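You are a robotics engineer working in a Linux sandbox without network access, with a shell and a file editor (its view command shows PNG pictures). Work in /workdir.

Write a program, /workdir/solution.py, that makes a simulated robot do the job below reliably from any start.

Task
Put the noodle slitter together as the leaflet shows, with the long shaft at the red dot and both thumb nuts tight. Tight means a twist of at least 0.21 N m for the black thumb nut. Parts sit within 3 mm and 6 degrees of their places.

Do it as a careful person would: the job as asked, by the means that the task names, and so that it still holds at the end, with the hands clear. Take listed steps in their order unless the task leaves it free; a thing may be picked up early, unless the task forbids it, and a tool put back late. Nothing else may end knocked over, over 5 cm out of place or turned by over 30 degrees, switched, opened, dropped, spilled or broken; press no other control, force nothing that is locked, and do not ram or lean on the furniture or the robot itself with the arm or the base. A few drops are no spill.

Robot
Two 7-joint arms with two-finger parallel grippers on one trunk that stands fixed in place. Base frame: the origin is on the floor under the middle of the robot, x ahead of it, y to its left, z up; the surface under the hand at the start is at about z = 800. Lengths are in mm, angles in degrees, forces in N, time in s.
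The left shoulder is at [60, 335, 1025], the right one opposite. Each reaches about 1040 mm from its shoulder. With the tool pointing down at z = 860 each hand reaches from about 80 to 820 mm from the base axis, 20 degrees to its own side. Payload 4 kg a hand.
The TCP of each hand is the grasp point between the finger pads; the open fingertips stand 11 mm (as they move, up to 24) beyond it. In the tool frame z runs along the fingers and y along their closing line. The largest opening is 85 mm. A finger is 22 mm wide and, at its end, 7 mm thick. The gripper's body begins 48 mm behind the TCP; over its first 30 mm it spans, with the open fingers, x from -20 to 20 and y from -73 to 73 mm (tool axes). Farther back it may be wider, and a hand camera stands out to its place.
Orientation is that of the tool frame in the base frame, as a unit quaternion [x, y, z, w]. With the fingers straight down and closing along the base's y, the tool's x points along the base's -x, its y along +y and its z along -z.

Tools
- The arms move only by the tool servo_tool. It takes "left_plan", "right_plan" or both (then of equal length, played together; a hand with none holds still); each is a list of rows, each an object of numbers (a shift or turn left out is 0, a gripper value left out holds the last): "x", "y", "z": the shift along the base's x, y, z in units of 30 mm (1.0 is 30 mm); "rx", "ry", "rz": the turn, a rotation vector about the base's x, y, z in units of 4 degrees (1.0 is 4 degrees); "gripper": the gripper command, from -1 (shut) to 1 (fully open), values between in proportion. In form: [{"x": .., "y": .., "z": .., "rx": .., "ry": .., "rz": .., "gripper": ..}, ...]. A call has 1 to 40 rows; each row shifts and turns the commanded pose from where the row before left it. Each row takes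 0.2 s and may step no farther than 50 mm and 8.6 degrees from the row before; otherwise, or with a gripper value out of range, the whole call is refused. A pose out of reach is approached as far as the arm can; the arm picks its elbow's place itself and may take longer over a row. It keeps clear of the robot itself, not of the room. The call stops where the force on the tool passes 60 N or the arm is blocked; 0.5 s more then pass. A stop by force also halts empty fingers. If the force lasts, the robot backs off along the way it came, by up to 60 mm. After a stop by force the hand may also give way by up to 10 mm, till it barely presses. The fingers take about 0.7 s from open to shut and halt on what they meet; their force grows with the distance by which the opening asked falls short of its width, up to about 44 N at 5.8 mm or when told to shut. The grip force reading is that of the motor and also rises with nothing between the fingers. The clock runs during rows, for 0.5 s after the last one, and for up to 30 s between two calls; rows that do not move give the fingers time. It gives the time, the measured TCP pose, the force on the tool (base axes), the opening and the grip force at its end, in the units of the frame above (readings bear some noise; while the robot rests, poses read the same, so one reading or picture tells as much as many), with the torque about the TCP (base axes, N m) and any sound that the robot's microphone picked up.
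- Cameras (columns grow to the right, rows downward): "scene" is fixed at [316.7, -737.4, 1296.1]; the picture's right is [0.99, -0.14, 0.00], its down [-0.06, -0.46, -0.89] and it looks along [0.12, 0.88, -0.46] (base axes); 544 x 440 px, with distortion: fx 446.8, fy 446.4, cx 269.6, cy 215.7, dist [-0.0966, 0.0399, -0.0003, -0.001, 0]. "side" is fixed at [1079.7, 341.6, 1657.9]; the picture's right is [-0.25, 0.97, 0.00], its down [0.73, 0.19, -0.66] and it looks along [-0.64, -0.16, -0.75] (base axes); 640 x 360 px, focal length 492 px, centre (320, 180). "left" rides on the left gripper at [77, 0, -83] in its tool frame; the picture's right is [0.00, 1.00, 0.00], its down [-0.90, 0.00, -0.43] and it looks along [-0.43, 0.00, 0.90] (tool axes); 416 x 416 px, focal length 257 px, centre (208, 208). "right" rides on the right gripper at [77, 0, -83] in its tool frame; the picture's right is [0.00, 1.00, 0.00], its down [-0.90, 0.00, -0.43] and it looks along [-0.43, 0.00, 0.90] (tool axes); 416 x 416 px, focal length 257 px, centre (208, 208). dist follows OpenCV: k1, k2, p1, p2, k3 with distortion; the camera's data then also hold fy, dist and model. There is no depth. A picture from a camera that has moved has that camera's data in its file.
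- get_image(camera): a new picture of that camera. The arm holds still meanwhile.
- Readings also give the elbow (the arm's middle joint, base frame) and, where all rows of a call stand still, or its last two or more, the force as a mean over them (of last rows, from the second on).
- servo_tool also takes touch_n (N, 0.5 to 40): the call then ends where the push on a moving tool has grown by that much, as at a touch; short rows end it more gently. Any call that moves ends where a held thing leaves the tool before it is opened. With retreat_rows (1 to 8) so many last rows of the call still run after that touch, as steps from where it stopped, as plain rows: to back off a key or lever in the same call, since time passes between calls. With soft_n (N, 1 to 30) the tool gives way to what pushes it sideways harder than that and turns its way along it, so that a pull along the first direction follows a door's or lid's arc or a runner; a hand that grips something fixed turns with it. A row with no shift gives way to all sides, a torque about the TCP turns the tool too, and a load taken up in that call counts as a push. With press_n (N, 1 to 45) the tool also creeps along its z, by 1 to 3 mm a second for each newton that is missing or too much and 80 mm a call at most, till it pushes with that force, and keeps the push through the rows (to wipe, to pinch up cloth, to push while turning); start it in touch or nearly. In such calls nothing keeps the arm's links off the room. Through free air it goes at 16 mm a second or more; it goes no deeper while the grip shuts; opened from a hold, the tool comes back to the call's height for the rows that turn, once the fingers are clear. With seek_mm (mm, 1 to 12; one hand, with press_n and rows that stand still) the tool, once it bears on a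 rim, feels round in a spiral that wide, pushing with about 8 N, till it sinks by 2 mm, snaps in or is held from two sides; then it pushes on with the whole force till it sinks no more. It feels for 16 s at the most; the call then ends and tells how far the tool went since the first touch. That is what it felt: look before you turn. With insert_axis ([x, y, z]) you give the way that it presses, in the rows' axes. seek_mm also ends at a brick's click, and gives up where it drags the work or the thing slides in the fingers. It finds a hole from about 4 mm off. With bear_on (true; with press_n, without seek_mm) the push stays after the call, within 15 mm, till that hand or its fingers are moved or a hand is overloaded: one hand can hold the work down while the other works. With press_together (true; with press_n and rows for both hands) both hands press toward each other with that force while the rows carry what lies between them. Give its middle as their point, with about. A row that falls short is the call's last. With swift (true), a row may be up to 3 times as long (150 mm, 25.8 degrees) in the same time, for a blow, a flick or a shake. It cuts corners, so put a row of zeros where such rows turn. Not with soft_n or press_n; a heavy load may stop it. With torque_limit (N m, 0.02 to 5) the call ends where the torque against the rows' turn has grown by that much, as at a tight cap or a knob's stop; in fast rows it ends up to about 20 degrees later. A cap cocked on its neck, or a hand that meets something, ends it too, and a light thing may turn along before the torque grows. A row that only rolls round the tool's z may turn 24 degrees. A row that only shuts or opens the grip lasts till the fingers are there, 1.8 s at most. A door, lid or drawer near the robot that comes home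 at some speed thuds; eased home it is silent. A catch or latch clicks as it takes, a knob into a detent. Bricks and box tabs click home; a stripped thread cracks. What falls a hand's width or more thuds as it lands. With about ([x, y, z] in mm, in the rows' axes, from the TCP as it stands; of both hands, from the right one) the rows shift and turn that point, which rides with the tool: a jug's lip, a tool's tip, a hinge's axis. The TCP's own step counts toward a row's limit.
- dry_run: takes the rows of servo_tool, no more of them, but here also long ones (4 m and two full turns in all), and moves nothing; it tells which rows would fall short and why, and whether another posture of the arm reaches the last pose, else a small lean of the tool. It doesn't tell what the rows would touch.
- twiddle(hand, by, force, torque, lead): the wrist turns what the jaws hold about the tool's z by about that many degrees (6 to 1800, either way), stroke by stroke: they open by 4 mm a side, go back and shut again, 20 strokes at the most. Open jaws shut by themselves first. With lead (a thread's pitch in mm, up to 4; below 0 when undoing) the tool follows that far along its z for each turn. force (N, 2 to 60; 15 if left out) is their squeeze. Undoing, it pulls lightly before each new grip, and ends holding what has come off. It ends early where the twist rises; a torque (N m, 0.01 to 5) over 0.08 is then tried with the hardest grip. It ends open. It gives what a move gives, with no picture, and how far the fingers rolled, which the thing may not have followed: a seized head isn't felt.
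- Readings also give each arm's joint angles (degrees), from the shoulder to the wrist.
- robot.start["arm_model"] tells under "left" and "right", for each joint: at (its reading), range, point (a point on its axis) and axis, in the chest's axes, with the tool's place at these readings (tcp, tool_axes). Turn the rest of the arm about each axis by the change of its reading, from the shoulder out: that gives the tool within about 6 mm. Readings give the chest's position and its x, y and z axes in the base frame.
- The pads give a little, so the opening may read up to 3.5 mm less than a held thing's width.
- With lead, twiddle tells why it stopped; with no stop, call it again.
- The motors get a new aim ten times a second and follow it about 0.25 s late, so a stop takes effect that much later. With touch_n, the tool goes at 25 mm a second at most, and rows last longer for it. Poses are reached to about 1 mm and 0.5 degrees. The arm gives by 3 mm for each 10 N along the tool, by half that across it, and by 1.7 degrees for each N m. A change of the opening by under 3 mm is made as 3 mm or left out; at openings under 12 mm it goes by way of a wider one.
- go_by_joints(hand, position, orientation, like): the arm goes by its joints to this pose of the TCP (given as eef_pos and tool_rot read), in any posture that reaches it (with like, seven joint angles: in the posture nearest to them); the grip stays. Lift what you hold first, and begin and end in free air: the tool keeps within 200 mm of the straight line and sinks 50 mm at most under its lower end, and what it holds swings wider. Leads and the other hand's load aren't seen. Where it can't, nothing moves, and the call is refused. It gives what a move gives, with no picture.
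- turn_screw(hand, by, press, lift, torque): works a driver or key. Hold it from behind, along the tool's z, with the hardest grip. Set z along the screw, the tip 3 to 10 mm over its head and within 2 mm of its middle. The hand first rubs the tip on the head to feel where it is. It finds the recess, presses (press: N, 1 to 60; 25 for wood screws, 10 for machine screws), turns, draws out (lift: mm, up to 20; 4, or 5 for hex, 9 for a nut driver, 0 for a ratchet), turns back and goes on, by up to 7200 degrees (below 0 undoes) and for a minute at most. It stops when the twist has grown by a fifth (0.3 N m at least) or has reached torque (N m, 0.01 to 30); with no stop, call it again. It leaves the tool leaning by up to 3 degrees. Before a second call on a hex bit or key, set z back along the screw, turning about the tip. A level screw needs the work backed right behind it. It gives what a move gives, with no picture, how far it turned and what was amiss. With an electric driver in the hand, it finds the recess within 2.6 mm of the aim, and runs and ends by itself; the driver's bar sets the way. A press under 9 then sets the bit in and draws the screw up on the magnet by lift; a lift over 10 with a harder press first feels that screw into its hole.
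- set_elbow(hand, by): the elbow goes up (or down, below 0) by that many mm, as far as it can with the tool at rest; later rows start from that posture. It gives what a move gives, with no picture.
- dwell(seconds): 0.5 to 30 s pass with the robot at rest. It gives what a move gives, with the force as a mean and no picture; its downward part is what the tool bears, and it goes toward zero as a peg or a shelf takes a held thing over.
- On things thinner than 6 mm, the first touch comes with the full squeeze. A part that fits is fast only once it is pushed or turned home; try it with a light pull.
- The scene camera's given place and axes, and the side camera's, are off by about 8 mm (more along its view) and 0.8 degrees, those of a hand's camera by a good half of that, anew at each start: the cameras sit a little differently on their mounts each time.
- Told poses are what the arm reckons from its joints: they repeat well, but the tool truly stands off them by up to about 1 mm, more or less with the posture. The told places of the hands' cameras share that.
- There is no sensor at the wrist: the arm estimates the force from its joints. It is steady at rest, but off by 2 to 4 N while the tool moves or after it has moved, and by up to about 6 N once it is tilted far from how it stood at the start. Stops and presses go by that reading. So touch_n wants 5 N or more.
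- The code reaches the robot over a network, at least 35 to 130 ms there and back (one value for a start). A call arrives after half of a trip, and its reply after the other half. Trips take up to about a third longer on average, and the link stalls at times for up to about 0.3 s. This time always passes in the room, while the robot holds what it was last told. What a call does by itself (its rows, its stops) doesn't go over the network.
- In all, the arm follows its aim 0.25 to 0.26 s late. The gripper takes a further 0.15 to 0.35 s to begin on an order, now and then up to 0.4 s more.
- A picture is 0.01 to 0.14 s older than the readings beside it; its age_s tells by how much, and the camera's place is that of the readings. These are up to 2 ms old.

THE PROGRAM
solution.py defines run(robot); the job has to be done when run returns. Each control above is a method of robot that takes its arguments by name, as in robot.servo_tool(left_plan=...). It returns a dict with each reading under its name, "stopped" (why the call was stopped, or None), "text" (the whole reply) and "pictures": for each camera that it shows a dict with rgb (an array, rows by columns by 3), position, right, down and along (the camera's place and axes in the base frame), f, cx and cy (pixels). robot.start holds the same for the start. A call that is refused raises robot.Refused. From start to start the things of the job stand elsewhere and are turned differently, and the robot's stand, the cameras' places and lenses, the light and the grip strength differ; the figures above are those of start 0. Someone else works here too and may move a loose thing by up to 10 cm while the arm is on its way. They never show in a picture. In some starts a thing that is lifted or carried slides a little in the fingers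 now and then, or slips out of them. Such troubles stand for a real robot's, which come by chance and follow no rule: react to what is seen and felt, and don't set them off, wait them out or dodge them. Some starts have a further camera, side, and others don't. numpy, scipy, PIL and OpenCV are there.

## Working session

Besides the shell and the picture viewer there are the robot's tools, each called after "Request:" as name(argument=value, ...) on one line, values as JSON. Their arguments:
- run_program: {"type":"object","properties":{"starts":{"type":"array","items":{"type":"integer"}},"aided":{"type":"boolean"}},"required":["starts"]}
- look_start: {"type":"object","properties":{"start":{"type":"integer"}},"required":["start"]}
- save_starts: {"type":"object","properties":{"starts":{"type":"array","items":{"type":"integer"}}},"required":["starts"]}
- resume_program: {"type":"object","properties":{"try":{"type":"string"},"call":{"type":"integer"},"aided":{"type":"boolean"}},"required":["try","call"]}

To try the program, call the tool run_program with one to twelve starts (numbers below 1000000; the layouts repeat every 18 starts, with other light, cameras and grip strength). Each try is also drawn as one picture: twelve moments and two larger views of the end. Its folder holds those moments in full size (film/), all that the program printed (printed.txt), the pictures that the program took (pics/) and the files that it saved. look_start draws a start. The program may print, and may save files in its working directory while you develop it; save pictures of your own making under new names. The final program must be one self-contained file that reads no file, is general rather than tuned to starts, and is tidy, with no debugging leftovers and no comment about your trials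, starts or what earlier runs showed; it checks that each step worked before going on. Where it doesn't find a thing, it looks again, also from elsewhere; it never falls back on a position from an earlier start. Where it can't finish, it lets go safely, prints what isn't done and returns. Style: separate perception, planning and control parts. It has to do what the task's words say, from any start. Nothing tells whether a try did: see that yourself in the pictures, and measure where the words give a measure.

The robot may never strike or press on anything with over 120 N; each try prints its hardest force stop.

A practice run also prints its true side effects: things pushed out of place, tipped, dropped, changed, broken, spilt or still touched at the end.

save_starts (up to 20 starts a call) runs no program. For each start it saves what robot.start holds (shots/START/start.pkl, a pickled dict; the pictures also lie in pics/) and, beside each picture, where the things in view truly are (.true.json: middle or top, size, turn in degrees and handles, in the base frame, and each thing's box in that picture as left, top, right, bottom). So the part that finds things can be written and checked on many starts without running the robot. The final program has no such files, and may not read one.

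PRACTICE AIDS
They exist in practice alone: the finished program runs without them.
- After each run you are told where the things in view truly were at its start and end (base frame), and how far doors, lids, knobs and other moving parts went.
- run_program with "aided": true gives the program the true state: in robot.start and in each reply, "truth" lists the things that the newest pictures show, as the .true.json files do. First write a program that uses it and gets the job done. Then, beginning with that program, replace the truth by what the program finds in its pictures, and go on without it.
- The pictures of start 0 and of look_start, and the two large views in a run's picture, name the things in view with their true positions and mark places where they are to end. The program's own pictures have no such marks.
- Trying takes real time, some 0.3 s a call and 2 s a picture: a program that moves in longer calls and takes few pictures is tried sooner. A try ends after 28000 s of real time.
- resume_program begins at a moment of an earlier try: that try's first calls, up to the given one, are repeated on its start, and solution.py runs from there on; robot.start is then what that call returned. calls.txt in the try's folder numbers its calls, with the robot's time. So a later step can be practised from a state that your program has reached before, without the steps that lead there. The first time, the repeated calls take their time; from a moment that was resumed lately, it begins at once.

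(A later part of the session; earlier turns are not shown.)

```bash
cd /workdir && wc -l src/*.py build.py debug_tail.py dev.py ed.py ends.py && cat build.py debug_tail.py dev.py ed.py ends.py
```

```text
    44 src/a_head.py
    53 src/arm0.py
   264 src/b_shapes.py
   827 src/c_see.py
   355 src/d_plan.py
   673 src/e_act.py
    21 build.py
   160 debug_tail.py
    51 dev.py
     6 ed.py
     7 ends.py
  2461 total
#!/usr/bin/env python3
"""build.py final | build.py dev [run_folder call] [extra.py]"""
import sys, glob, pickle
src=''.join(open(f).read() for f in sorted(glob.glob('/workdir/src/[a-z]_*.py')))
a=sys.argv[1:]
if a[0]=='dev':
    extra=''.join(open(x).read() for x in a if x.endswith('.py')); a=[x for x in a if not x.endswith('.py')]
    res=None
    if len(a)>1:
        fh=open(f'/workdir/runs/{a[1]}/states.pkl','rb')
        while True:
            try: n,st=pickle.load(fh)
            except EOFError: break
            if n==int(a[2]): res=(n,st)
        assert res
        import os, zlib, numpy as np
        f=f'/workdir/runs/{a[1]}/background.npy'
        res+=(zlib.compress(pickle.dumps((np.load(f)*50).clip(0,255).astype(np.uint8),2)) if os.path.exists(f) else None,)
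    src+='\n'+extra+f'\n_RESUME = {res!r}\n'.replace('np.float64','float')+open('/workdir/debug_tail.py').read()
compile(src,'solution.py','exec')
open('/workdir/solution.py','w').write(src)


# ---------------------------------------------------------------- DEV ONLY
import pickle, traceback, sys, builtins, time as _time
np.set_printoptions(precision=2, suppress=True, linewidth=200)
_D = {"n": 0, "fitter": None, "truth": None, "seeks": [], "said": []}
def _log(*a):
    with open("log.txt", "a") as fh: builtins.print(*a, file=fh)
def print(*a):
    _log(">>", *a); _D["said"].append(f"#{_D['n']} " + " ".join(map(str, a))[:110])
def _pack(b): return None if b is None else (b.kind, b.pos.tolist(), b.rot.as_quat().tolist())
def _unpack(t): return None if t is None else Body(t[0], np.array(t[1]), Rotation.from_quat(t[2]))
def _state(f):
    s = f.scene
    return dict(table=s.table, outline=None if s.outline is None else s.outline.tolist(), frame=_pack(s.frame), rack=_pack(s.rack),
                leaflet=s.leaflet.round(1).tolist(), loose=[_pack(b) for b in s.loose], built=[_pack(b) for b in s.built], yaws=list(s.frame_yaws),
                entered=f.entered, mounts={k: a.mount.tolist() for k, a in f.arms.items()}, loads={k: _pack(a.load) for k, a in f.arms.items()})
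def _restore(f, d):
    s = f.scene
    s.table, s.outline, s.frame, s.rack = d["table"], np.array(d["outline"]), _unpack(d["frame"]), _unpack(d["rack"])
    s.frame_yaws = d.get("yaws", [])
    s.leaflet = np.array(d["leaflet"]).reshape(-1, 3); s.loose = [_unpack(b) for b in d["loose"]]; s.built = [_unpack(b) for b in d["built"]]
    for k, a in f.arms.items(): a.mount = np.array(d["mounts"][k]); a.load = _unpack(d["loads"][k]); a.load_width = a.opening
    f.entered = d.get("entered", False)
def _short(t): return (t or "").replace('stopped in ', '').replace('the force on the tool changed by as much as was asked', 'TOUCH').split("; the commanded")[0]
class _Robot:
    def __init__(self, robot): self._r = robot; self.start = robot.start; self.Refused = robot.Refused
    def __getattr__(self, name):
        def call(**k):
            r = getattr(self._r, name)(**k); _D["n"] += 1
            if "clock" in r: _D["clock"] = r["clock"]
            if "left_wrist_torque" in r: _D.setdefault("tz", []).append(r["left_wrist_torque"][2])
            if name == "get_image": _D["truth"] = r.get("truth")
            opts = {a: b for a, b in k.items() if not a.endswith("_plan") and a not in ("position", "orientation", "like", "camera", "hand")}
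            side = k.get("hand") or ("right" if "right_plan" in k else "left")
            extra = " | ".join(l for l in r["text"].split("\n") if l and not l.startswith(("left", "right", "chest", "clock", "stopped")))[:300] if name != "get_image" else ""
            if name not in ("get_image", "dwell") and (opts or r.get("stopped") or extra):
                went = [l[-22:] for l in r["text"].split("\n") if "went since" in l]
                _log(f"  #{_D['n']} {name} {opts} pos {r[side+'_eef_pos']} F {r[side+'_ft_force']} Tz {r[side+'_wrist_torque'][2]} w {r[side+'_gripper_width']} stop={_short(r.get('stopped'))} {went or ''} {extra}")
            elif name == "dwell" and extra: _log(f"  #{_D['n']} dwell {extra}")
            if "seek_mm" in k: _D["seeks"].append(f's{len(_D["fitter"].scene.built)}')
            return r
        return call
_NAMES = {"ring": "ring", "spacer": "spacer", "gear": "gear", "bush": "bush", "nut": "nut", "plate": "plate", "short shaft": "short", "long shaft": "long", "crank": "crank", "frame": "frame", "rack": "rack"}
def _true(body):
    T = _D["truth"]
    if isinstance(T, dict): T = T.get("things", [])
    T = [t for t in T or [] if _NAMES.get(body.kind, "?") in t["name"]]
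    if not T: return ""
    c = body.at((0, 0, HEIGHT[body.kind] / 2)); t = min(T, key=lambda t: np.linalg.norm(np.array(t["centre"]) - c))
    return f" TRUE {t['centre']} foot {t['foot_top_z'][0]} yaw {t['yaw']} tilt {t['tilt']}"
_look = Arm.look
def _look2(self, *a, **k):
    v = _look(self, *a, **k); v.n = _D["n"]
    pic = dict(rgb=np.asarray(v.raw["rgb"]), **{k: v.raw[k] for k in ("position", "right", "down", "along", "f", "cx", "cy")})
    pic["rgb"] = cv2.imencode(".png", pic["rgb"])[1].tobytes()
    with open("looks.pkl", "ab") as fh:
        pickle.dump(dict(n=v.n, side=self.side, pic=pic, pos=self.pos, rot=self.rot.as_quat(), opening=self.opening, hand=v.hand, truth=_D["truth"], state=_state(_D["fitter"]), why=sys._getframe(1).f_code.co_name), fh)
    return v
Arm.look = _look2
_vinit = View.__init__
def _vinit2(self, picture, *a): self.raw = picture; _vinit(self, picture, *a)
View.__init__ = _vinit2
_fit = fit
def fit(body, views, leeway, others=(), **k):
    b0 = body.copy(); m = _fit(body, views, leeway, others, **k)
    why = sys._getframe(1).f_code.co_name
    if why == "fitted" and not sys._getframe(1).f_locals["rise"] or sys._getframe(2).f_code.co_name == "rack_hangs": why = "find_load" if why == "fitted" else "rack_hangs"
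    if len(views) == 1 and why != "fit_stray" and not (why == "find_built" and m < 0.5 and sys._getframe(1).f_locals.get("height")) and why not in ("rating", "<lambda>", "<listcomp>", "<genexpr>", "find_tip"):
        _log(f"  fit#{views[0].n} {why} {body.kind} m={m:.2f} pos {body.pos} d {body.pos-b0.pos} yaw {body.yaw:.1f} ({wrap(body.yaw-b0.yaw):+.1f}) tilt {body.tilt:.1f}{_true(body)}")
        with open("fits.pkl", "ab") as fh: pickle.dump(dict(n=views[0].n, why=why, before=_pack(b0), after=_pack(body), m=m, others=[_pack(o) for o in others if o is not body]), fh)
    return m
_ftip = find_tip
def find_tip(kind, near, view, *a, **k):
    tip, m = _ftip(kind, near, view, *a, **k)
    if tip:
        _log(f"  tip#{view.n} {kind} m={m:.2f} off {_D['fitter'].scene.frame.rot.inv().apply(tip.pos-near)} yaw {tip.yaw:.1f}")
        with open("fits.pkl", "ab") as fh: pickle.dump(dict(n=view.n, why="tip", before=_pack(tip), after=_pack(tip), m=m, others=[]), fh)
    return tip, m
_grip = Arm.grip
def _grip2(self, opening):
    _grip(self, opening); _log(f"  #{_D['n']} grip {opening:.0f} -> {self.opening} pos {self.pos}" + (f" load underside {self.held.pos[2] - _D['fitter'].scene.table:.1f}" if self.load else ""))
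Arm.grip = _grip2
_rel = Arm.release
def _rel2(self):
    if self.load: _log(f"  release {self.load.kind} at {_D['fitter'].scene.frame.local(self.held.pos)}")
    _rel(self)
Arm.release = _rel2
_line = Arm.line_up
def _line2(self, goal, *a, **k):
    if sys._getframe(1).f_locals.get("ahead") or sys._getframe(1).f_locals.get("aside"): _D["seeks"].append(len(_D["fitter"].scene.built))
    n = _D["n"]; _line(self, goal, *a, **k); _log(f"  #{_D['n']} line_up in {_D['n']-n}: err {self.pos-goal.pos} yaw {wrap(self.pose.yaw-goal.yaw):.2f} lean {goal.lean:.1f}")
Arm.line_up = _line2
def _mark(name):
    orig = getattr(Fitter, name)
    def wrapped(self, *a, **k):
        _log(f"== call {_D['n']} t={_D.get('clock')} step {len(self.scene.built)} {name} {getattr(a[0], 'kind', a[0]) if a else ''}")
        with open("states.pkl", "ab") as fh: pickle.dump((_D["n"], _state(self)), fh)
        return orig(self, *a, **k)
    setattr(Fitter, name, wrapped)
_mark("build"); _mark("recover")
_stray = Scene.find_stray
def _stray2(self, kind, views, near):
    s, b = _stray(self, kind, views, near)
    _log(f"STRAY {kind} {_D['n']} {np.round(near).tolist()} views {[v.n for v in views]} {s:.2f}", b and f"{b.middle} tilt {b.tilt:.0f} to {bearing(b.rot.apply(UP)):.0f} {_true(b)}")
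    return s, b
Scene.find_stray = _stray2
_head = on_its_head
def on_its_head(shaft, views):
    r = _head(shaft, views); _log("  ENDS", r, [round(face_radius(shaft.top, v), 2) for v in views], _true(shaft)); return r
_noteb = Scene.note_background
def _noteb2(self, views):
    _noteb(self, views); np.save("background.npy", self.background)
Scene.note_background = _noteb2
_unex = Scene.unexplained
def _unex2(self, views):
    plan, c = self.clutter(views); r = plan.peaks(c - self.background, 0.1, 70); _log("  PLACES", [(p[:2].round().tolist(), round(s, 2)) for p, s in r[:7]]); return [p for p, _ in r]
Scene.unexplained = _unex2
_right = plan_righting
def plan_righting(part, scene):
    w = _right(part, scene); _log(f"  RIGHTING {part.kind} tilt {part.tilt:.0f}: {w}"); return w
_setd = Fitter.set_down
def _setd2(self, arm, near):
    b = _setd(self, arm, near); _log(f"  #{_D['n']} SET DOWN {b.kind} {b.middle} tilt {b.tilt:.0f} lean {arm.pose.lean:.0f}"); return b
Fitter.set_down = _setd2
_screw = Fitter.screw_down
def _screw2(self):
    _screw(self); _log("  SNUG", _D["tz"][-3:])
Fitter.screw_down = _screw2
_untw = Fitter.untwist
def _untw2(self, arm, goal):
    j = arm.joints; _untw(self, arm, goal); _log(f"  #{_D['n']} untwist {arm.side} load={arm.load and arm.load.kind} {j.round()} -> {arm.joints.round()}"); _D["untw"] = _D.get("untw", 0) + 1
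Fitter.untwist = _untw2
_isat = Arm.is_at
def _isat2(self, goal):
    r = _isat(self, goal)
    if not r: _log(f"  #{_D['n']} NOT AT {self.side} goal {goal.pos} yaw {goal.yaw:.1f} lean {goal.lean:.1f} off {self.pos-goal.pos} turn {(self.rot*goal.rot.inv()).as_rotvec(degrees=True)} joints {self.joints.round()}")
    return r
Arm.is_at = _isat2
_stock = Scene.take_stock
def _stock2(self, views, *a, **k):
    _stock(self, views, *a, **k)
    kinds = [b.kind for b in self.loose + self.built]
    lack = {k: n - kinds.count(k) for k, n in COUNT.items() if n != kinds.count(k)}
    _log("  stock", f"table {self.table:.1f}", self.frame and (self.frame.pos, round(self.frame.yaw, 1)), self.rack and (self.rack.pos, round(self.rack.yaw, 1)), len(self.loose), "built", len(self.built), "lack", lack)
Scene.take_stock = _stock2
_finit = Fitter.__init__
def _finit2(self, robot):
    _finit(self, robot); _D["fitter"] = self
    if _RESUME:
        if _RESUME[2]: self.scene.background = pickle.loads(__import__("zlib").decompress(_RESUME[2])).astype(np.float32) / 50
        _D["n"] = _RESUME[0]; _restore(self, _RESUME[1]); self.get_ready = lambda: None
Fitter.__init__ = _finit2
_run = run
def run(robot):
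    try: _run(_Robot(robot))
    except Exception: _log(traceback.format_exc()); _D["said"].append(traceback.format_exc()[-500:])
    builtins.print("\n".join(_D["said"][-8:]))
    builtins.print("END calls", _D["n"], "t", _D.get("clock"), "pecks", _D["seeks"], "untwists", _D.get("untw"))
    _log("END calls", _D["n"], "t", _D.get("clock"), "seeks", _D["seeks"])
import json, glob, numpy as np, cv2
from scipy.spatial.transform import Rotation as Rot
np.set_printoptions(precision=2,suppress=True,linewidth=200)
def load(path):
    d=json.load(open(path[:-4]+'.json'))
    for k in ('position','right','down','along'): d[k]=np.array(d[k])
    d['rgb']=cv2.imread(path)[...,::-1].copy(); d['path']=path
    return d
def grid(img,x0,y0,x1,y1,s=8,step=10):
    c=cv2.resize(img[y0:y1,x0:x1,::-1],None,fx=s,fy=s,interpolation=cv2.INTER_CUBIC)
    for x in range((x0//step+1)*step,x1,step):
        X=int((x-x0+.5)*s); cv2.line(c,(X,0),(X,8),(0,255,255),1); cv2.putText(c,str(x),(X-12,20),0,.35,(0,255,255))
    for y in range((y0//step+1)*step,y1,step):
        Y=int((y-y0+.5)*s); cv2.line(c,(0,Y),(8,Y),(0,255,255),1); cv2.putText(c,str(y),(10,Y+4),0,.35,(0,255,255))
    return c
import pickle, time
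from mont import mont
def lib(*names):
    import sys, types
    src=''.join(open(f).read() for f in (names or sorted(glob.glob('/workdir/src/[a-z]_*.py'))))
    open('/tmp/sol_lib.py','w').write(src)
    sys.path.insert(0,'/tmp'); import importlib; return importlib.import_module('sol_lib')
def truth(s):
    return json.load(open(f'/workdir/shots/{s%18}/pics/000_scene.true.json'))['things']
def overlay(S,view,bodies,s=2,others=None,crop=None,mask=False):
    im=cv2.resize(view.rgb[...,::-1].clip(0,255).astype(np.uint8),None,fx=s,fy=s,interpolation=cv2.INTER_CUBIC)
    if mask:
        m=cv2.resize(view.clear,None,fx=s,fy=s)<0.5; im[m,1]=np.minimum(im[m,1].astype(int)+50,255)
    for b in bodies:
        _,px,_=S.visible_edges(b,view,bodies if others is None else others)
        for p in px: cv2.circle(im,tuple(((p+.5)*s*16-8).round().astype(int)),12,(0,255,0),-1,cv2.LINE_AA,4)
    if crop is not None:
        c=((view.project(crop[0])+.5)*s).astype(int); r=crop[1]
        im=cv2.copyMakeBorder(im,r,r,r,r,0); c=np.clip(c,0,int(416*s)); im=im[c[1]:c[1]+2*r,c[0]:c[0]+2*r]
    return im
def records(path):
    out=[]
    with open(path,'rb') as fh:
        while True:
            try: out.append(pickle.load(fh))
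            except EOFError: return out
def unpack(S,t): return None if t is None else S.Body(t[0],np.array(t[1]),Rot.from_quat(t[2]))
def looks(run): return {r['n']:r for r in records(f'/workdir/runs/{run}/looks.pkl')}
def mkview(S,r,mount=None):
    p=dict(r['pic']); p['rgb']=cv2.imdecode(np.frombuffer(p['rgb'],np.uint8),1)
    return S.View(p,np.array(r['state']['mounts'][r['side']]) if mount is None else mount,r['pos'],r.get('hand') or S.hand_outline(r['opening']))
def mkscene(S,d):
    s=S.Scene(d['table']); s.outline=None if d['outline'] is None else np.array(d['outline']); s.frame=unpack(S,d['frame']); s.rack=unpack(S,d['rack'])
    s.leaflet=np.array(d['leaflet']).reshape(-1,3); s.loose=[unpack(S,b) for b in d['loose']]; s.built=[unpack(S,b) for b in d['built']]
    return s
def raw(r): return cv2.imdecode(np.frombuffer(r['pic']['rgb'],np.uint8),1)[...,::-1]
B,C,D,E='/workdir/src/b_shapes.py','/workdir/src/c_see.py','/workdir/src/d_plan.py','/workdir/src/e_act.py'
A='/workdir/src/a_head.py'; T='/workdir/debug_tail.py'
def sub(path, a, b):
    s=open(path).read(); assert s.count(a)==1, (path,a,s.count(a)); open(path,'w').write(s.replace(a,b))
def between(path, a, b, new):
    s=open(path).read(); i=s.index(a); j=s.index(b,i) if b else len(s); open(path,'w').write(s[:i]+new+s[j:])
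import sys,glob,cv2,numpy as np
ims=[]
for d in sorted(glob.glob(f'/workdir/runs/{sys.argv[1]}_start*')):
    f=sorted(glob.glob(d+'/pics/*left.png'),key=lambda p:int(p.split('/')[-1].split('_')[0]))[-1]
    im=cv2.imread(f)[0:300,58:358]; im=cv2.resize(im,(390,390),interpolation=cv2.INTER_CUBIC); cv2.putText(im,d.split('start')[-1],(4,18),0,.6,(0,0,255),2); ims.append(im)
ims+=[ims[0]*0]*(-len(ims)%4)
cv2.imwrite('/tmp/a.png',np.vstack([np.hstack(ims[i:i+4]) for i in range(0,len(ims),4)]))
```

```bash
cd /workdir && cat src/a_head.py src/b_shapes.py
```

```text
"""Assembles the noodle slitter as its leaflet shows.

The file has four parts: shapes of the things, perception, planning and control.
Lengths are in mm, angles in degrees and forces in N; places are in the robot's base frame.
"""
from copy import copy
from dataclasses import dataclass, field
from itertools import product, takewhile

import cv2
import numpy as np
from scipy.optimize import least_squares, minimize
from scipy.spatial import KDTree
from scipy.spatial.transform import Rotation

UP = np.array([0.0, 0.0, 1.0])


class Trouble(Exception):
    """A step did not work out."""


def wrap(angle, period=360.0):
    """The angle brought to within half a period of zero."""
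    return (angle + period / 2) % period - period / 2


def bearing(vector):
    return float(np.degrees(np.arctan2(vector[1], vector[0])))


def heading(angle):
    return np.array([np.cos(np.radians(angle)), np.sin(np.radians(angle)), 0.0])


def turned(yaw):
    return Rotation.from_euler("z", yaw, degrees=True)


def span(a, b):
    """The level distance between two places."""
    return float(np.hypot(a[0] - b[0], a[1] - b[1]))


# ======================================================================================
# Shapes: each thing in its own frame, with z = 0 on its underside
# ======================================================================================

def segment(a, b, pitch):
    """Points along a straight edge, and its direction at each."""
    a, b = np.array(a, float), np.array(b, float)
    length = np.linalg.norm(b - a)
    count = max(1, int(length / pitch))
    steps = (np.arange(count) + 0.5)[:, None] / count
    return a + steps * (b - a), np.tile((b - a) / length, (count, 1))


def circle(x, y, z, radius, pitch):
    """Points round a level circle, and its direction at each."""
    angles = np.linspace(0, 2 * np.pi, max(16, int(2 * np.pi * radius / pitch)), endpoint=False)
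    cos, sin, zero = np.cos(angles), np.sin(angles), np.zeros(len(angles))
    return np.c_[x + radius * cos, y + radius * sin, z + zero], np.c_[-sin, cos, zero]


def crossing(start, step, low, high):
    """The stretch of each line start + t * step that lies between low and high."""
    step = np.where(np.abs(step) < 1e-9, 1e-9, step)
    a, b = (low - start) / step, (high - start) / step
    return np.minimum(a, b), np.maximum(a, b)


@dataclass
class Rod:
    """An upright cylinder; `shows` names which of its top, foot and sides make clean edges."""
    x: float
    y: float
    radius: float
    low: float
    high: float
    shows: str = "top foot sides"

    def edges(self, eye, pitch):
        found = [circle(self.x, self.y, z, self.radius, pitch)
                 for name, z in (("top", self.high), ("foot", self.low)) if name in self.shows]
        away = span(eye, (self.x, self.y))
        if "sides" in self.shows and away > 3 * self.radius:
            toward, spread = bearing(eye[:2] - [self.x, self.y]), np.degrees(np.arccos(self.radius / away))
            for angle in (toward - spread, toward + spread):
                foot = [self.x, self.y, self.low] + self.radius * heading(angle)
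                found.append(segment(foot, foot + (self.high - self.low) * UP, 1.5 * pitch))
        return found

    def hides(self, points, eye, skin):
        sight, start = eye - points, points[:, :2] - [self.x, self.y]
        enter, leave = crossing(points[:, 2], sight[:, 2], self.low - skin, self.high + skin)
        a = (sight[:, :2] ** 2).sum(1) + 1e-9
        b = (sight[:, :2] * start).sum(1)
        gap = b * b - a * ((start ** 2).sum(1) - (self.radius + skin) ** 2)
        root = np.sqrt(np.maximum(gap, 0))
        enter = np.maximum(np.maximum(enter, (-b - root) / a), 0)
        return (gap > 0) & (enter < np.minimum(np.minimum(leave, (-b + root) / a), 1))

    def hull(self):
        return np.vstack([circle(self.x, self.y, z, self.radius, 6)[0]
                          for z in np.linspace(self.low, self.high, 2 + int((self.high - self.low) / 10))])


@dataclass
class Block:
    """A box between two corners; its edges keep `trim` away from rounded corners."""
    low: tuple
    high: tuple
    shows: str = "top foot"
    trim: float = 0.0

    def rim(self, z, pitch, trim):
        (x0, y0, _), (x1, y1, _) = self.low, self.high
        return ([segment((x0 + trim, y, z), (x1 - trim, y, z), pitch) for y in (y0, y1)]
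                + [segment((x, y0 + trim, z), (x, y1 - trim, z), pitch) for x in (x0, x1)])

    def edges(self, eye, pitch):
        return [edge for name, z in (("top", self.high[2]), ("foot", self.low[2])) if name in self.shows
                for edge in self.rim(z, 1.5 * pitch, self.trim)]

    def hides(self, points, eye, skin):
        enter, leave = crossing(points, eye - points, np.array(self.low) - skin, np.array(self.high) + skin)
        return np.maximum(enter.max(1), 0) < np.minimum(leave.min(1), 1)

    def hull(self):
        counts = 2 + (np.subtract(self.high, self.low) / 10).astype(int)
        return np.stack(np.meshgrid(*map(np.linspace, self.low, self.high, counts)), -1).reshape(-1, 3)


class Marking:
    """Edges on a face, such as the mouth of a hole; they hide nothing."""

    def __init__(self, *curves):
        self.curves = list(curves)

    def edges(self, eye, pitch):
        return self.curves

    def hides(self, points, eye, skin):
        return np.zeros(len(points), bool)

    def hull(self):
        return np.vstack([points for points, _ in self.curves])[::4]


def spot(x, y, z, radius):
    return Marking(circle(x, y, z, radius, 1.5))


def square(z, side):
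    return Marking(*Block((-side / 2, -side / 2, z), (side / 2, side / 2, z)).rim(z, 0.6, 0.5))


def teeth(z):
    corners = [(17, -11), (17, -6), (20, -4.6), (22.3, -1.4), (22.3, 1.4), (20, 4.6), (17, 6), (17, 11)]
    outline = [radius * heading(tooth + angle) + z * UP
               for tooth in np.arange(0, 360, TOOTH_PITCH) for radius, angle in corners]
    return Marking(*[segment(a, b, 1.2) for a, b in zip(outline, outline[1:]) if span(a, b) > 1.2])


TOOTH_PITCH = 22.5
DISC_HEIGHT, STACK_PITCH = 12.0, 12.2
BASE_TOP, SOCKET_TOP, SHOULDER_TOP, PLATE_TOP, STUD_TOP = 14.0, 26.0, 102.0, 112.0, 129.0
BUSH_LEVEL, CRANK_LEVEL = 102.5, 122.0
SOCKET_X = {"long shaft": 20.0, "short shaft": -20.0}
POST_X = (75.0, -75.0)
RED_DOT = (20.0, -34.0, BASE_TOP)
LEAFLET_SIZE = (440.0, 310.0)
RACK_TOP = 28.0
RACK_PLACES = {"short shaft": (-60.0, 0.0, 6.0), "long shaft": (-10.0, 0.0, 6.0), "crank": (50.0, 0.0, 28.0)}
KNOB_IN_RACK = (110.0, 0.0, 70.0)
COUNT = {"short shaft": 1, "long shaft": 1, "ring": 5, "spacer": 5, "gear": 2, "plate": 1, "bush": 2, "nut": 2,
         "crank": 1}
HEIGHT = {"ring": 12.0, "spacer": 12.0, "gear": 12.0, "bush": 18.0, "nut": 16.0, "plate": 10.0,
          "short shaft": 109.0, "long shaft": 129.0, "crank": 22.0, "frame": BASE_TOP, "rack": RACK_TOP,
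          "round tip": 0.0, "square tip": 0.0, "stud tip": 0.0}
WIDTH = {"ring": 46.0, "spacer": 32.0, "gear": 44.5, "bush": 26.0, "nut": 30.0, "plate": 40.0,
         "short shaft": 12.0, "long shaft": 12.0, "crank": 22.0}
DISCS = ("spacer", "gear", "bush", "nut", "ring")
TIPS = {"short shaft": "round tip", "long shaft": "square tip"}
SHAPES = {
    "ring": [Rod(0, 0, 22.8, 0, 11.3, "foot sides"), spot(0, 0, 12, 22.4), spot(0, 0, 12, 6.1)],
    "spacer": [Rod(0, 0, 15.8, 0, 12), spot(0, 0, 12, 6.1)],
    "gear": [Rod(0, 0, 16.9, 0, 12, ""), teeth(12), spot(0, 0, 12, 6.1)],
    "bush": [Rod(0, 0, 12.7, 9.5, 18), Rod(0, 0, 8.5, 0, 9.5, "foot"), *[spot(0, 0, z, 6.0) for z in (0, 18)]],
    "nut": [Rod(0, 0, 14.6, 5, 16), Rod(0, 0, 8, 0, 5, "foot"), *[spot(0, 0, z, 4.0) for z in (0, 16)]],
    "plate": [Block((-92, -20, 0), (92, 20, 10), trim=8),
              *[spot(x, 0, 10, 9.2) for x in SOCKET_X.values()], *[spot(x, 0, 10, 4.4) for x in POST_X]],
    "short shaft": [Rod(0, 0, 5.9, 0, 106.5, "foot sides"), Rod(0, 0, 3.8, 106.5, 109, "top")],
    "long shaft": [Rod(0, 0, 5.9, 0, 107, "foot sides"), Block((-4, -4, 107), (4, 4, 127.5), ""), square(129, 4.7)],
    "round tip": [Rod(0, 0, 5.9, -14, -2.3, "top sides"), Rod(0, 0, 3.8, -2.3, 0, "top")],
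    "square tip": [Block((-3.9, -3.9, -14), (3.9, 3.9, -1.6), ""), square(-1.6, 7.8), square(0, 4.7)],
    "stud tip": [Rod(0, 0, 3.9, -6, -1.3, "top"), Rod(0, 0, 2.75, -1.3, 0, "top")],
    "crank": [Rod(0, 0, 11, 0, 22, "top"), square(22, 8.6), Block((12, -6, 12), (52, 6, 18), "top", 1),
              Rod(60, 0, 9.2, 18, 56, "top sides")],
    "frame": [Block((-95, -44.6, 0), (95, 44.6, BASE_TOP - 0.5), "top"), spot(*RED_DOT, 6.6),
              Block((-36, -15, BASE_TOP), (36, 15, SOCKET_TOP), "top"),
              *[spot(x, 0, SOCKET_TOP, 6.0) for x in SOCKET_X.values()],
              *[Rod(x, 0, 7.4, BASE_TOP, SHOULDER_TOP, "top sides") for x in POST_X],
              *[Rod(x, 0, 3.9, SHOULDER_TOP, STUD_TOP - 1.3, "") for x in POST_X],
              *[spot(x, 0, STUD_TOP, 2.75) for x in POST_X]],
    "rack": [Block((-85, -30, 0), (85, 30, RACK_TOP))],
}


@dataclass(eq=False)
class Body:
    """A thing of a known shape at a place."""
    kind: str
    pos: np.ndarray
    rot: Rotation = field(default_factory=Rotation.identity)

    @property
    def yaw(self):
        return bearing(self.rot.apply([1, 0, 0]))

    @property
    def tilt(self):
        return float(np.degrees(np.arccos(np.clip(self.rot.apply(UP)[2], -1, 1))))

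    @property
    def top(self):
        return self.at((0, 0, HEIGHT[self.kind]))

    @property
    def middle(self):
        return self.at((0, 0, HEIGHT[self.kind] / 2))

    def at(self, points):
        return self.rot.apply(points) + self.pos

    def local(self, points):
        return self.rot.inv().apply(np.asarray(points, float) - self.pos)

    def out_of(self, pos, rot):
        """The body, so far given in the axes that stand at pos and rot, in the base frame."""
        return Body(self.kind, pos + rot.apply(self.pos), rot * self.rot)

    def into(self, pos, rot):
        """The body in the axes that stand at pos and rot."""
        return Body(self.kind, rot.inv().apply(self.pos - pos), rot.inv() * self.rot)

    def copy(self):
        return Body(self.kind, self.pos.copy(), self.rot)

    def hides(self, points, eye, skin):
        points, eye = self.local(points), self.local(eye)
        return np.any([piece.hides(points, eye, skin) for piece in SHAPES[self.kind]], axis=0)

    def holds(self, points):
        """Which of the points lie well inside it."""
        return self.hides(points, points + 1e-3 * UP, -2.0)

    def edges(self, eye, pitch=2.0):
        """The points of its edges that face the eye, and the edges' directions."""
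        curves = [curve for piece in SHAPES[self.kind] for curve in piece.edges(self.local(eye), pitch)]
        points = self.at(np.vstack([curve[0] for curve in curves]))
        directions = self.rot.apply(np.vstack([curve[1] for curve in curves]))
        facing = ~self.hides(points, eye, -0.2)
        return points[facing], directions[facing]

    def pieces(self):
        """Points that span each of its convex pieces."""
        return [self.at(piece.hull()) for piece in SHAPES[self.kind]]

    def hull(self):
        return np.vstack(self.pieces())


FINGERS_DOWN = Rotation.from_quat([0, 1, 0, 0])
CAMERA_AXES = Rotation.from_euler("ZYX", [90, 0, -25.5], degrees=True).as_matrix()


def attitude(yaw, lean=0.0):
    """The tool pointing down, its camera looking toward `yaw`, its fingers leaning that way by `lean`."""
    return Rotation.from_euler("ZY", [yaw, -lean], degrees=True) * FINGERS_DOWN


def fingertip(opening):
    """How far the fingertips stand beyond the TCP."""
    return float(np.interp(opening, [0, 21, 32, 42, 53, 64, 75, 85], [24.3, 24.1, 23.5, 22.3, 20.6, 17.8, 14.5, 11]))


def hand_boxes(opening):
    """Opposite corners of boxes that enclose the hand, its camera and the wrist, in the tool frame."""
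    tip, half = fingertip(opening), opening / 2
    boxes = [((-20, -73, -78), (20, 73, -40)), ((-52, -45, -115), (100, 45, -72)), ((-55, -55, -400), (78, 55, -115))]
    for x, out, low, high in ((11, 9, tip - 14, tip), (11, 15, tip - 38, tip - 14), (19, 27, -48, tip - 35)):
        boxes += [((-x, half, low), (x, half + out, high)), ((-x, -half - out, low), (x, -half, high))]
    return np.array(boxes, float)


def hand_outline(opening):
    """Corners of the convex pieces of the hand that its camera sees, in the tool frame."""
    tip, half = fingertip(opening), opening / 2
    pieces = [[(x, y, z) for x in (-16, 16) for y in (-35, 35) for z in (-48, -58)]]
    for side in (-1, 1):
        pad = ((half, tip - 1), (half + 7, tip - 1), (half + 12, tip - 14), (half + 15, tip - 38), (half, tip - 38))
        pieces.append([(x, side * y, z) for x in (-10.5, 10.5) for y, z in pad])
        links = ((14, half, tip - 38), (14, half + 26, tip - 34), (20, 75, -58), (20, half / 2, -58))
        pieces.append([(front * x, side * y, z) for front in (-1, 1) for x, y, z in links])
    return [np.array(piece, float) for piece in pieces]
```

```bash
cd /workdir && sed -n 1,345p src/e_act.py
```

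```text
# ======================================================================================
# Control
# ======================================================================================

TABLE_GUESS = 800.0
TOUCH = 8.0
LIFT = 30.0
OUTWARD = 0.5
NUT_LEAD, NUT_TWIST, NUT_SNUG = 1.25, 0.35, 25.0
ATTEMPTS = 10
PECKS = [(0, 0), (1.4, 0), (-1.4, 0), (0, 1.3), (0, -1.3), (1.4, 1.3), (-1.4, -1.3), (1.4, -1.3), (-1.4, 1.3),
         (2.8, 0), (-2.8, 0)]
PARKED = {"left": Pose(np.array([330.0, 520.0, 1120.0]), 180), "right": Pose(np.array([330.0, -480.0, 1120.0]), 180)}
OVERVIEWS = {"right": [(x, -280, 300, 180, -25) for x in (330, 590)],
             "left": [(x, y, 300, 180, -25)
                      for x, y in ((330, 560), (590, 560), (590, 280), (590, 0), (330, 0), (330, 280))]}
TURNED_VIEWS = {"right": [(400, -120, 210, yaw, 0) for yaw in (90, 180, 290)],
                "left": [(420, 200, 200, yaw, 0) for yaw in (290, 200, 110, 20)] + [(560, 200, 230, 15, 25)]}


class Arm:
    """One arm with its gripper and its camera; `load` is the thing that it holds, in the tool's axes."""

    def __init__(self, robot, side):
        self.robot, self.side = robot, side
        self.mount = np.zeros(6)
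        self.load, self.load_width = None, 0.0
        self.read(robot.start)

    def read(self, reply):
        self.pos = np.array(reply[self.side + "_eef_pos"], float)
        self.rot = Rotation.from_quat(reply[self.side + "_tool_rot"])
        self.opening = float(reply[self.side + "_gripper_width"])
        self.joints = np.array(reply[self.side + "_joint angles"], float)

    @property
    def twist(self):
        """How far the joints that roll the upper arm and the forearm stand from their middle."""
        return float(np.abs(self.joints[[2, 4]]).max())

    @property
    def pose(self):
        yaw, pitch, _ = (self.rot * FINGERS_DOWN.inv()).as_euler("ZYX", degrees=True)
        return unwound(self.side, Pose(self.pos, yaw, -pitch))

    @property
    def held(self):
        return self.load and self.load.out_of(self.pos, self.rot)

    def hold(self, body):
        self.load, self.load_width = body.into(self.pos, self.rot), self.opening

    def boxes(self):
        return np.vstack([hand_boxes(self.opening)] + ([box_round(self.load)] if self.load else []))

    def call(self, control, **arguments):
        """Uses one of the robot's controls; gives the reason if it was stopped."""
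        try:
            reply = getattr(self.robot, control)(**arguments)
        except self.robot.Refused as refusal:
            raise Trouble(f"the robot refused: {refusal}") from refusal
        self.read(reply)
        return reply["stopped"]

    def play(self, rows, **options):
        for first in range(0, len(rows), 40):
            stopped = self.call("servo_tool", **{self.side + "_plan": rows[first:first + 40]}, **options)
            self.check_load(settle=bool(stopped))
            if stopped:
                return stopped
        return None

    def check_load(self, settle):
        if self.load and settle:
            self.call("dwell", seconds=0.5)
        if self.load and self.opening < self.load_width / 2:
            kind, self.load = self.load.kind, None
            raise Trouble(f"the {kind} slipped out of the fingers")

    def follow(self, poses, opening=None, rest=1, **options):
        rows, pos, rot = [], self.pos, self.rot
        for pose in poses:
            shift, turn = pose.pos - pos, (pose.rot * rot.inv()).as_rotvec(degrees=True)
            count = 1 + int(max(np.linalg.norm(shift) / 49, np.linalg.norm(turn) / 8.4))
            values = np.r_[shift / 30, turn / 4] / count
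            rows += [dict(zip(("x", "y", "z", "rx", "ry", "rz"), map(float, values))) for _ in range(count)]
            pos, rot = pose.pos, pose.rot
        if opening is not None:
            rows[-1]["gripper"] = opening / 42.5 - 1
        return self.play(rows + [{}] * rest, **options)

    def take_posture(self, pose, joints):
        """Goes to the pose with about these joint angles; tells whether the robot found a way."""
        try:
            self.read(self.robot.go_by_joints(hand=self.side, position=pose.pos.tolist(),
                                              orientation=pose.rot.as_quat().tolist(), like=joints))
        except self.robot.Refused:
            return False
        self.check_load(settle=False)
        return True

    def is_at(self, goal):
        return np.linalg.norm(self.pos - goal.pos) < 5 and (self.rot * goal.rot.inv()).magnitude() < 0.05

    def straight(self, goal, pace):
        start = self.pose
        return start.steps_to(Pose(goal.pos, start.yaw + wrap(goal.yaw - start.yaw), goal.lean), pace)

    def go(self, goal, pace=30.0):
        """Moves straight to the goal, through free air."""
        stopped = self.follow(self.straight(goal, pace))
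        if stopped:
            raise Trouble(f"the {self.side} arm was stopped: {stopped}")

    def feel(self, goal, pace=5.0, force=TOUCH):
        """Moves gently to the goal; tells whether it touched something on the way."""
        return bool(self.follow(self.straight(goal, pace), rest=0, touch_n=force))

    def line_up(self, goal, within):
        """Comes down onto the goal, again if it misses it sideways."""
        self.go(goal, 10)
        for _ in range(3):
            if span(self.pos, goal.pos) > within or abs(wrap(self.pose.yaw - goal.yaw)) > within:
                self.go(goal.raised(4), 10)
                self.go(goal, 10)

    def grip(self, opening):
        self.play([{"gripper": opening / 42.5 - 1}, {}])

    def release(self):
        self.load = None
        self.grip(min(self.opening + 16, 85))

    def rise(self, height, pace=30.0):
        self.go(self.pose.raised(height), pace)

    def look(self):
        picture = self.robot.get_image(camera=self.side)["pictures"][self.side]
        return View(picture, self.mount, self.pos, hand_outline(self.opening))


class Fitter:
    """Carries out the job: the left arm assembles, the right one fetches what lies too far away."""

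    def __init__(self, robot):
        self.arms = {side: Arm(robot, side) for side in ("right", "left")}
        self.arm = self.arms["left"]
        self.scene = Scene(TABLE_GUESS)
        self.steps = leaflet_steps()
        self.entered = False

    # ---- Getting about ----------------------------------------------------------------

    def travel(self, arm, goal, opening=None):
        for other in self.arms.values():
            if other is not arm:
                self.park(other)
        self.cross(arm, goal, opening)

    def approach(self, arm, goal, height, opening=None):
        """Travels to a pose above the goal; should the work there fail, later plans prefer another pose."""
        self.scene.tried.append((arm.side, goal))
        self.travel(arm, goal.raised(height), opening)

    def park(self, arm):
        if span(arm.pos, PARKED[arm.side].pos) > 30 or arm.pos[2] < PARKED[arm.side].pos[2] - 30:
            self.cross(arm, PARKED[arm.side])

    def cross(self, arm, goal, opening=None):
        """Goes to the goal above all things, untwisting the arm where that is needed."""
        if arm.twist > (110 if arm.load else 80):
            self.untwist(arm, goal)
        self.fly(arm, goal, opening)
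        if arm.twist > 120 or not arm.is_at(goal):
            self.untwist(arm, goal)
            self.fly(arm, goal, opening)
        if not arm.is_at(goal):
            raise Trouble(f"the {arm.side} arm does not get there")

    def fly(self, arm, goal, opening=None):
        poses = route(arm.side, arm.pose, goal, arm.boxes(), self.scene, bool(arm.load))
        stopped = arm.follow(poses, None if arm.load else opening, rest=2)
        if stopped:
            raise Trouble(f"the {arm.side} arm was stopped: {stopped}")

    def untwist(self, arm, goal):
        way = bearing(goal.pos - SHOULDERS[arm.side])
        for turn in (0, 25, -25):
            pose, joints = easy_posture(arm.side, way + turn, self.scene.table)
            self.fly(arm, pose)
            if arm.take_posture(pose, joints):
                return

    # ---- Looking round ----------------------------------------------------------------

    def tour(self, arm, stops):
        views = []
        for x, y, height, yaw, lean in stops:
            self.travel(arm, Pose(np.array([x, y, self.scene.table + height]), yaw, lean), 85)
            views.append(arm.look())
        return views

    def get_ready(self):
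        """Brings the arms into a known posture, finds all things and calibrates the cameras on them."""
        scene = self.scene
        for side, arm in self.arms.items():
            arm.take_posture(*easy_posture(side, bearing(PARKED[side].pos - SHOULDERS[side]), scene.table))
        views = {side: self.tour(arm, OVERVIEWS[side] + TURNED_VIEWS[side]) for side, arm in self.arms.items()}
        for side, arm in self.arms.items():
            arm.mount, scene.table = rough_mount(views[side], TABLE_GUESS)
        leaflet = find_leaflet(views["left"], scene.table)
        if leaflet is not None:
            scene.leaflet = leaflet
        scene.take_stock(views["left"] + views["right"])
        rise = self.feel_table() - scene.table
        self.arm.mount = refine_mount(self.arm.mount, views["left"], scene.bodies(), rise)
        scene.table += rise
        scene.leaflet += rise * UP
        helper = self.arms["right"]
        helper.mount = refine_mount(helper.mount, views["right"], [body.copy() for body in scene.bodies()], 0.0)
        scene.take_stock(views["left"] + views["right"])
        if not scene.lacking():
            scene.note_background([view for side in views for view in views[side][:len(OVERVIEWS[side])]])

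    def feel_table(self):
        """The table's height: the lower of two touches, since one may land on an overlooked part."""
        arm, touches = self.arm, []
        for place in bare_places(self.scene, arm.pos, apart=200)[:2]:
            above = Pose(place + (fingertip(20) + 30) * UP, 180)
            self.travel(arm, above, 20)
            if not arm.feel(above.raised(-55), 2, 6):
                raise Trouble("the table is not where the pictures show it")
            touches.append(arm.pos[2] - fingertip(arm.opening))
            arm.go(above)
        low, high = min(touches), max(touches)
        return (low + high) / 2 if high - low < 2 else low

    def survey(self, thorough):
        """Finds all things anew; gives the views from above."""
        above, more = [], []
        for side, arm in self.arms.items():
            above += self.tour(arm, OVERVIEWS[side])
            more += self.tour(arm, TURNED_VIEWS[side] * thorough)
        self.scene.take_stock(above + more)
        return above

    def look_round(self, near, lowest, obstacles):
        side, poses = viewpoints(near, self.scene.table, lowest, obstacles)
        views = []
        for pose in poses:
            self.travel(self.arms[side], pose, 85)
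            views.append(self.arms[side].look())
        return views

    def examine(self, near, kinds):
        """A part of one of these kinds that lies about here in any pose, or None."""
        scene = self.scene
        views = self.look_round(near, ABOVE_CRANK - 20, scene.obstacles())
        score, part = max((scene.find_stray(kind, views, near) for kind in set(kinds)), key=lambda pair: pair[0])
        if score < STRAY_MATCH - 0.05:
            return None
        views = self.look_round(part.middle, 70, np.vstack([scene.obstacles(), part.hull()]))
        score, part = scene.find_stray(part.kind, views, part.middle)
        if score < STRAY_MATCH:
            return None
        return reversed_end(part) if part.kind == "short shaft" and part.tilt < 5 and on_its_head(part, views) else part

    # ---- Picking up -------------------------------------------------------------------

    def pick(self, arm, part, grasp):
        scene = self.scene
        self.approach(arm, grasp, HOVER, grasp_opening(part))
        skew = grasp.yaw - part.yaw
        if not scene.refit_loose(part, arm.look()):
            raise Trouble(f"the {part.kind} is not where it was")
        yaw = part.yaw + skew if part.kind in ("plate", "crank") else grasp.yaw
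        if part.kind == "gear":
            yaw += wrap(part.yaw + TOOTH_PITCH / 2 - yaw, TOOTH_PITCH)
        self.close_on(arm, part, grasp_pose(part, yaw, grasp.lean), WIDTH[part.kind])
        scene.loose.remove(part)
        if scene.in_rack(part):
            self.draw_from_rack(arm)
        else:
            arm.rise(LIFT, 10)

    def draw_from_rack(self, arm):
        """Lifts the load slowly out of the rack; should the rack come along, sets it back and tries again."""
        start = arm.pose
        for _ in range(3):
            arm.go(start.raised(LIFT), 2.5)
            if not self.scene.rack_hangs(arm.look(), LIFT, arm.held):
                return
            arm.feel(start.raised(-2), 3)
        arm.release()
        raise Trouble("a part sticks in the rack")

    def close_on(self, arm, part, grasp, width, hold=(0, 0, 0)):
        """Lowers the open fingers round the part and shuts them; they centre it at `hold`, in its own axes."""
        arm.go(grasp.raised(25))
        if arm.feel(grasp) or not arm.is_at(grasp):
            raise Trouble(f"the fingers did not get down beside the {part.kind}")
        arm.grip(0)
        if abs(arm.opening + 1.5 - width) > 3.5:
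            raise Trouble(f"the fingers missed the {part.kind}")
        if part.kind == "plate":
            part.rot = turned(part.yaw + wrap(arm.pose.yaw - part.yaw, 180))
        arm.hold(part)
        arm.load.pos[1] -= arm.load.at(hold)[1]

    def set_down(self, arm, near):
        """Puts the load on a bare place that the left arm reaches; gives it as it stands there."""
        goal = plan_set_down(arm.side, arm.load, self.scene, near)
        self.approach(arm, goal, 45 if arm.load.kind in RACK_PLACES else 20)
        arm.feel(goal.raised(-8), 2, 6)
        part = arm.held
        part.pos[2] += self.scene.table - part.hull()[:, 2].min()
        arm.release()
        self.scene.loose.append(part)
        arm.go(arm.pose.raised(HOVER), 15)
        return part

    def set_right(self, part):
        """Turns a fallen part, by a quarter turn at a time, till it is seen to stand upright on the table."""
        scene = self.scene
        for _ in range(ATTEMPTS):
            scene.loose.append(part)
            if stands_right(part, scene.table):
                return
            side, grasp, hold, width = plan_righting(part, scene)
            arm = self.arms[side]
            self.approach(arm, grasp, HOVER, width + 14)
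            self.close_on(arm, part, grasp, width, hold)
            scene.loose.remove(part)
            arm.rise(LIFT, 10)
            laid = self.set_down(arm, part.pos)
            scene.loose.remove(laid)
            if not (part := self.examine(laid.middle, [laid.kind])):
                break
            if part.kind == "short shaft" and span(part.top, laid.top) > HEIGHT[part.kind] / 1.4:
                part = reversed_end(part)  # its ends can't be told apart while it lies
        raise Trouble("a fallen part could not be set upright")

    def gather(self, known, views):
        """Looks closely at parts that are not where they were known to be, and searches for those that lack."""
        scene = self.scene
```

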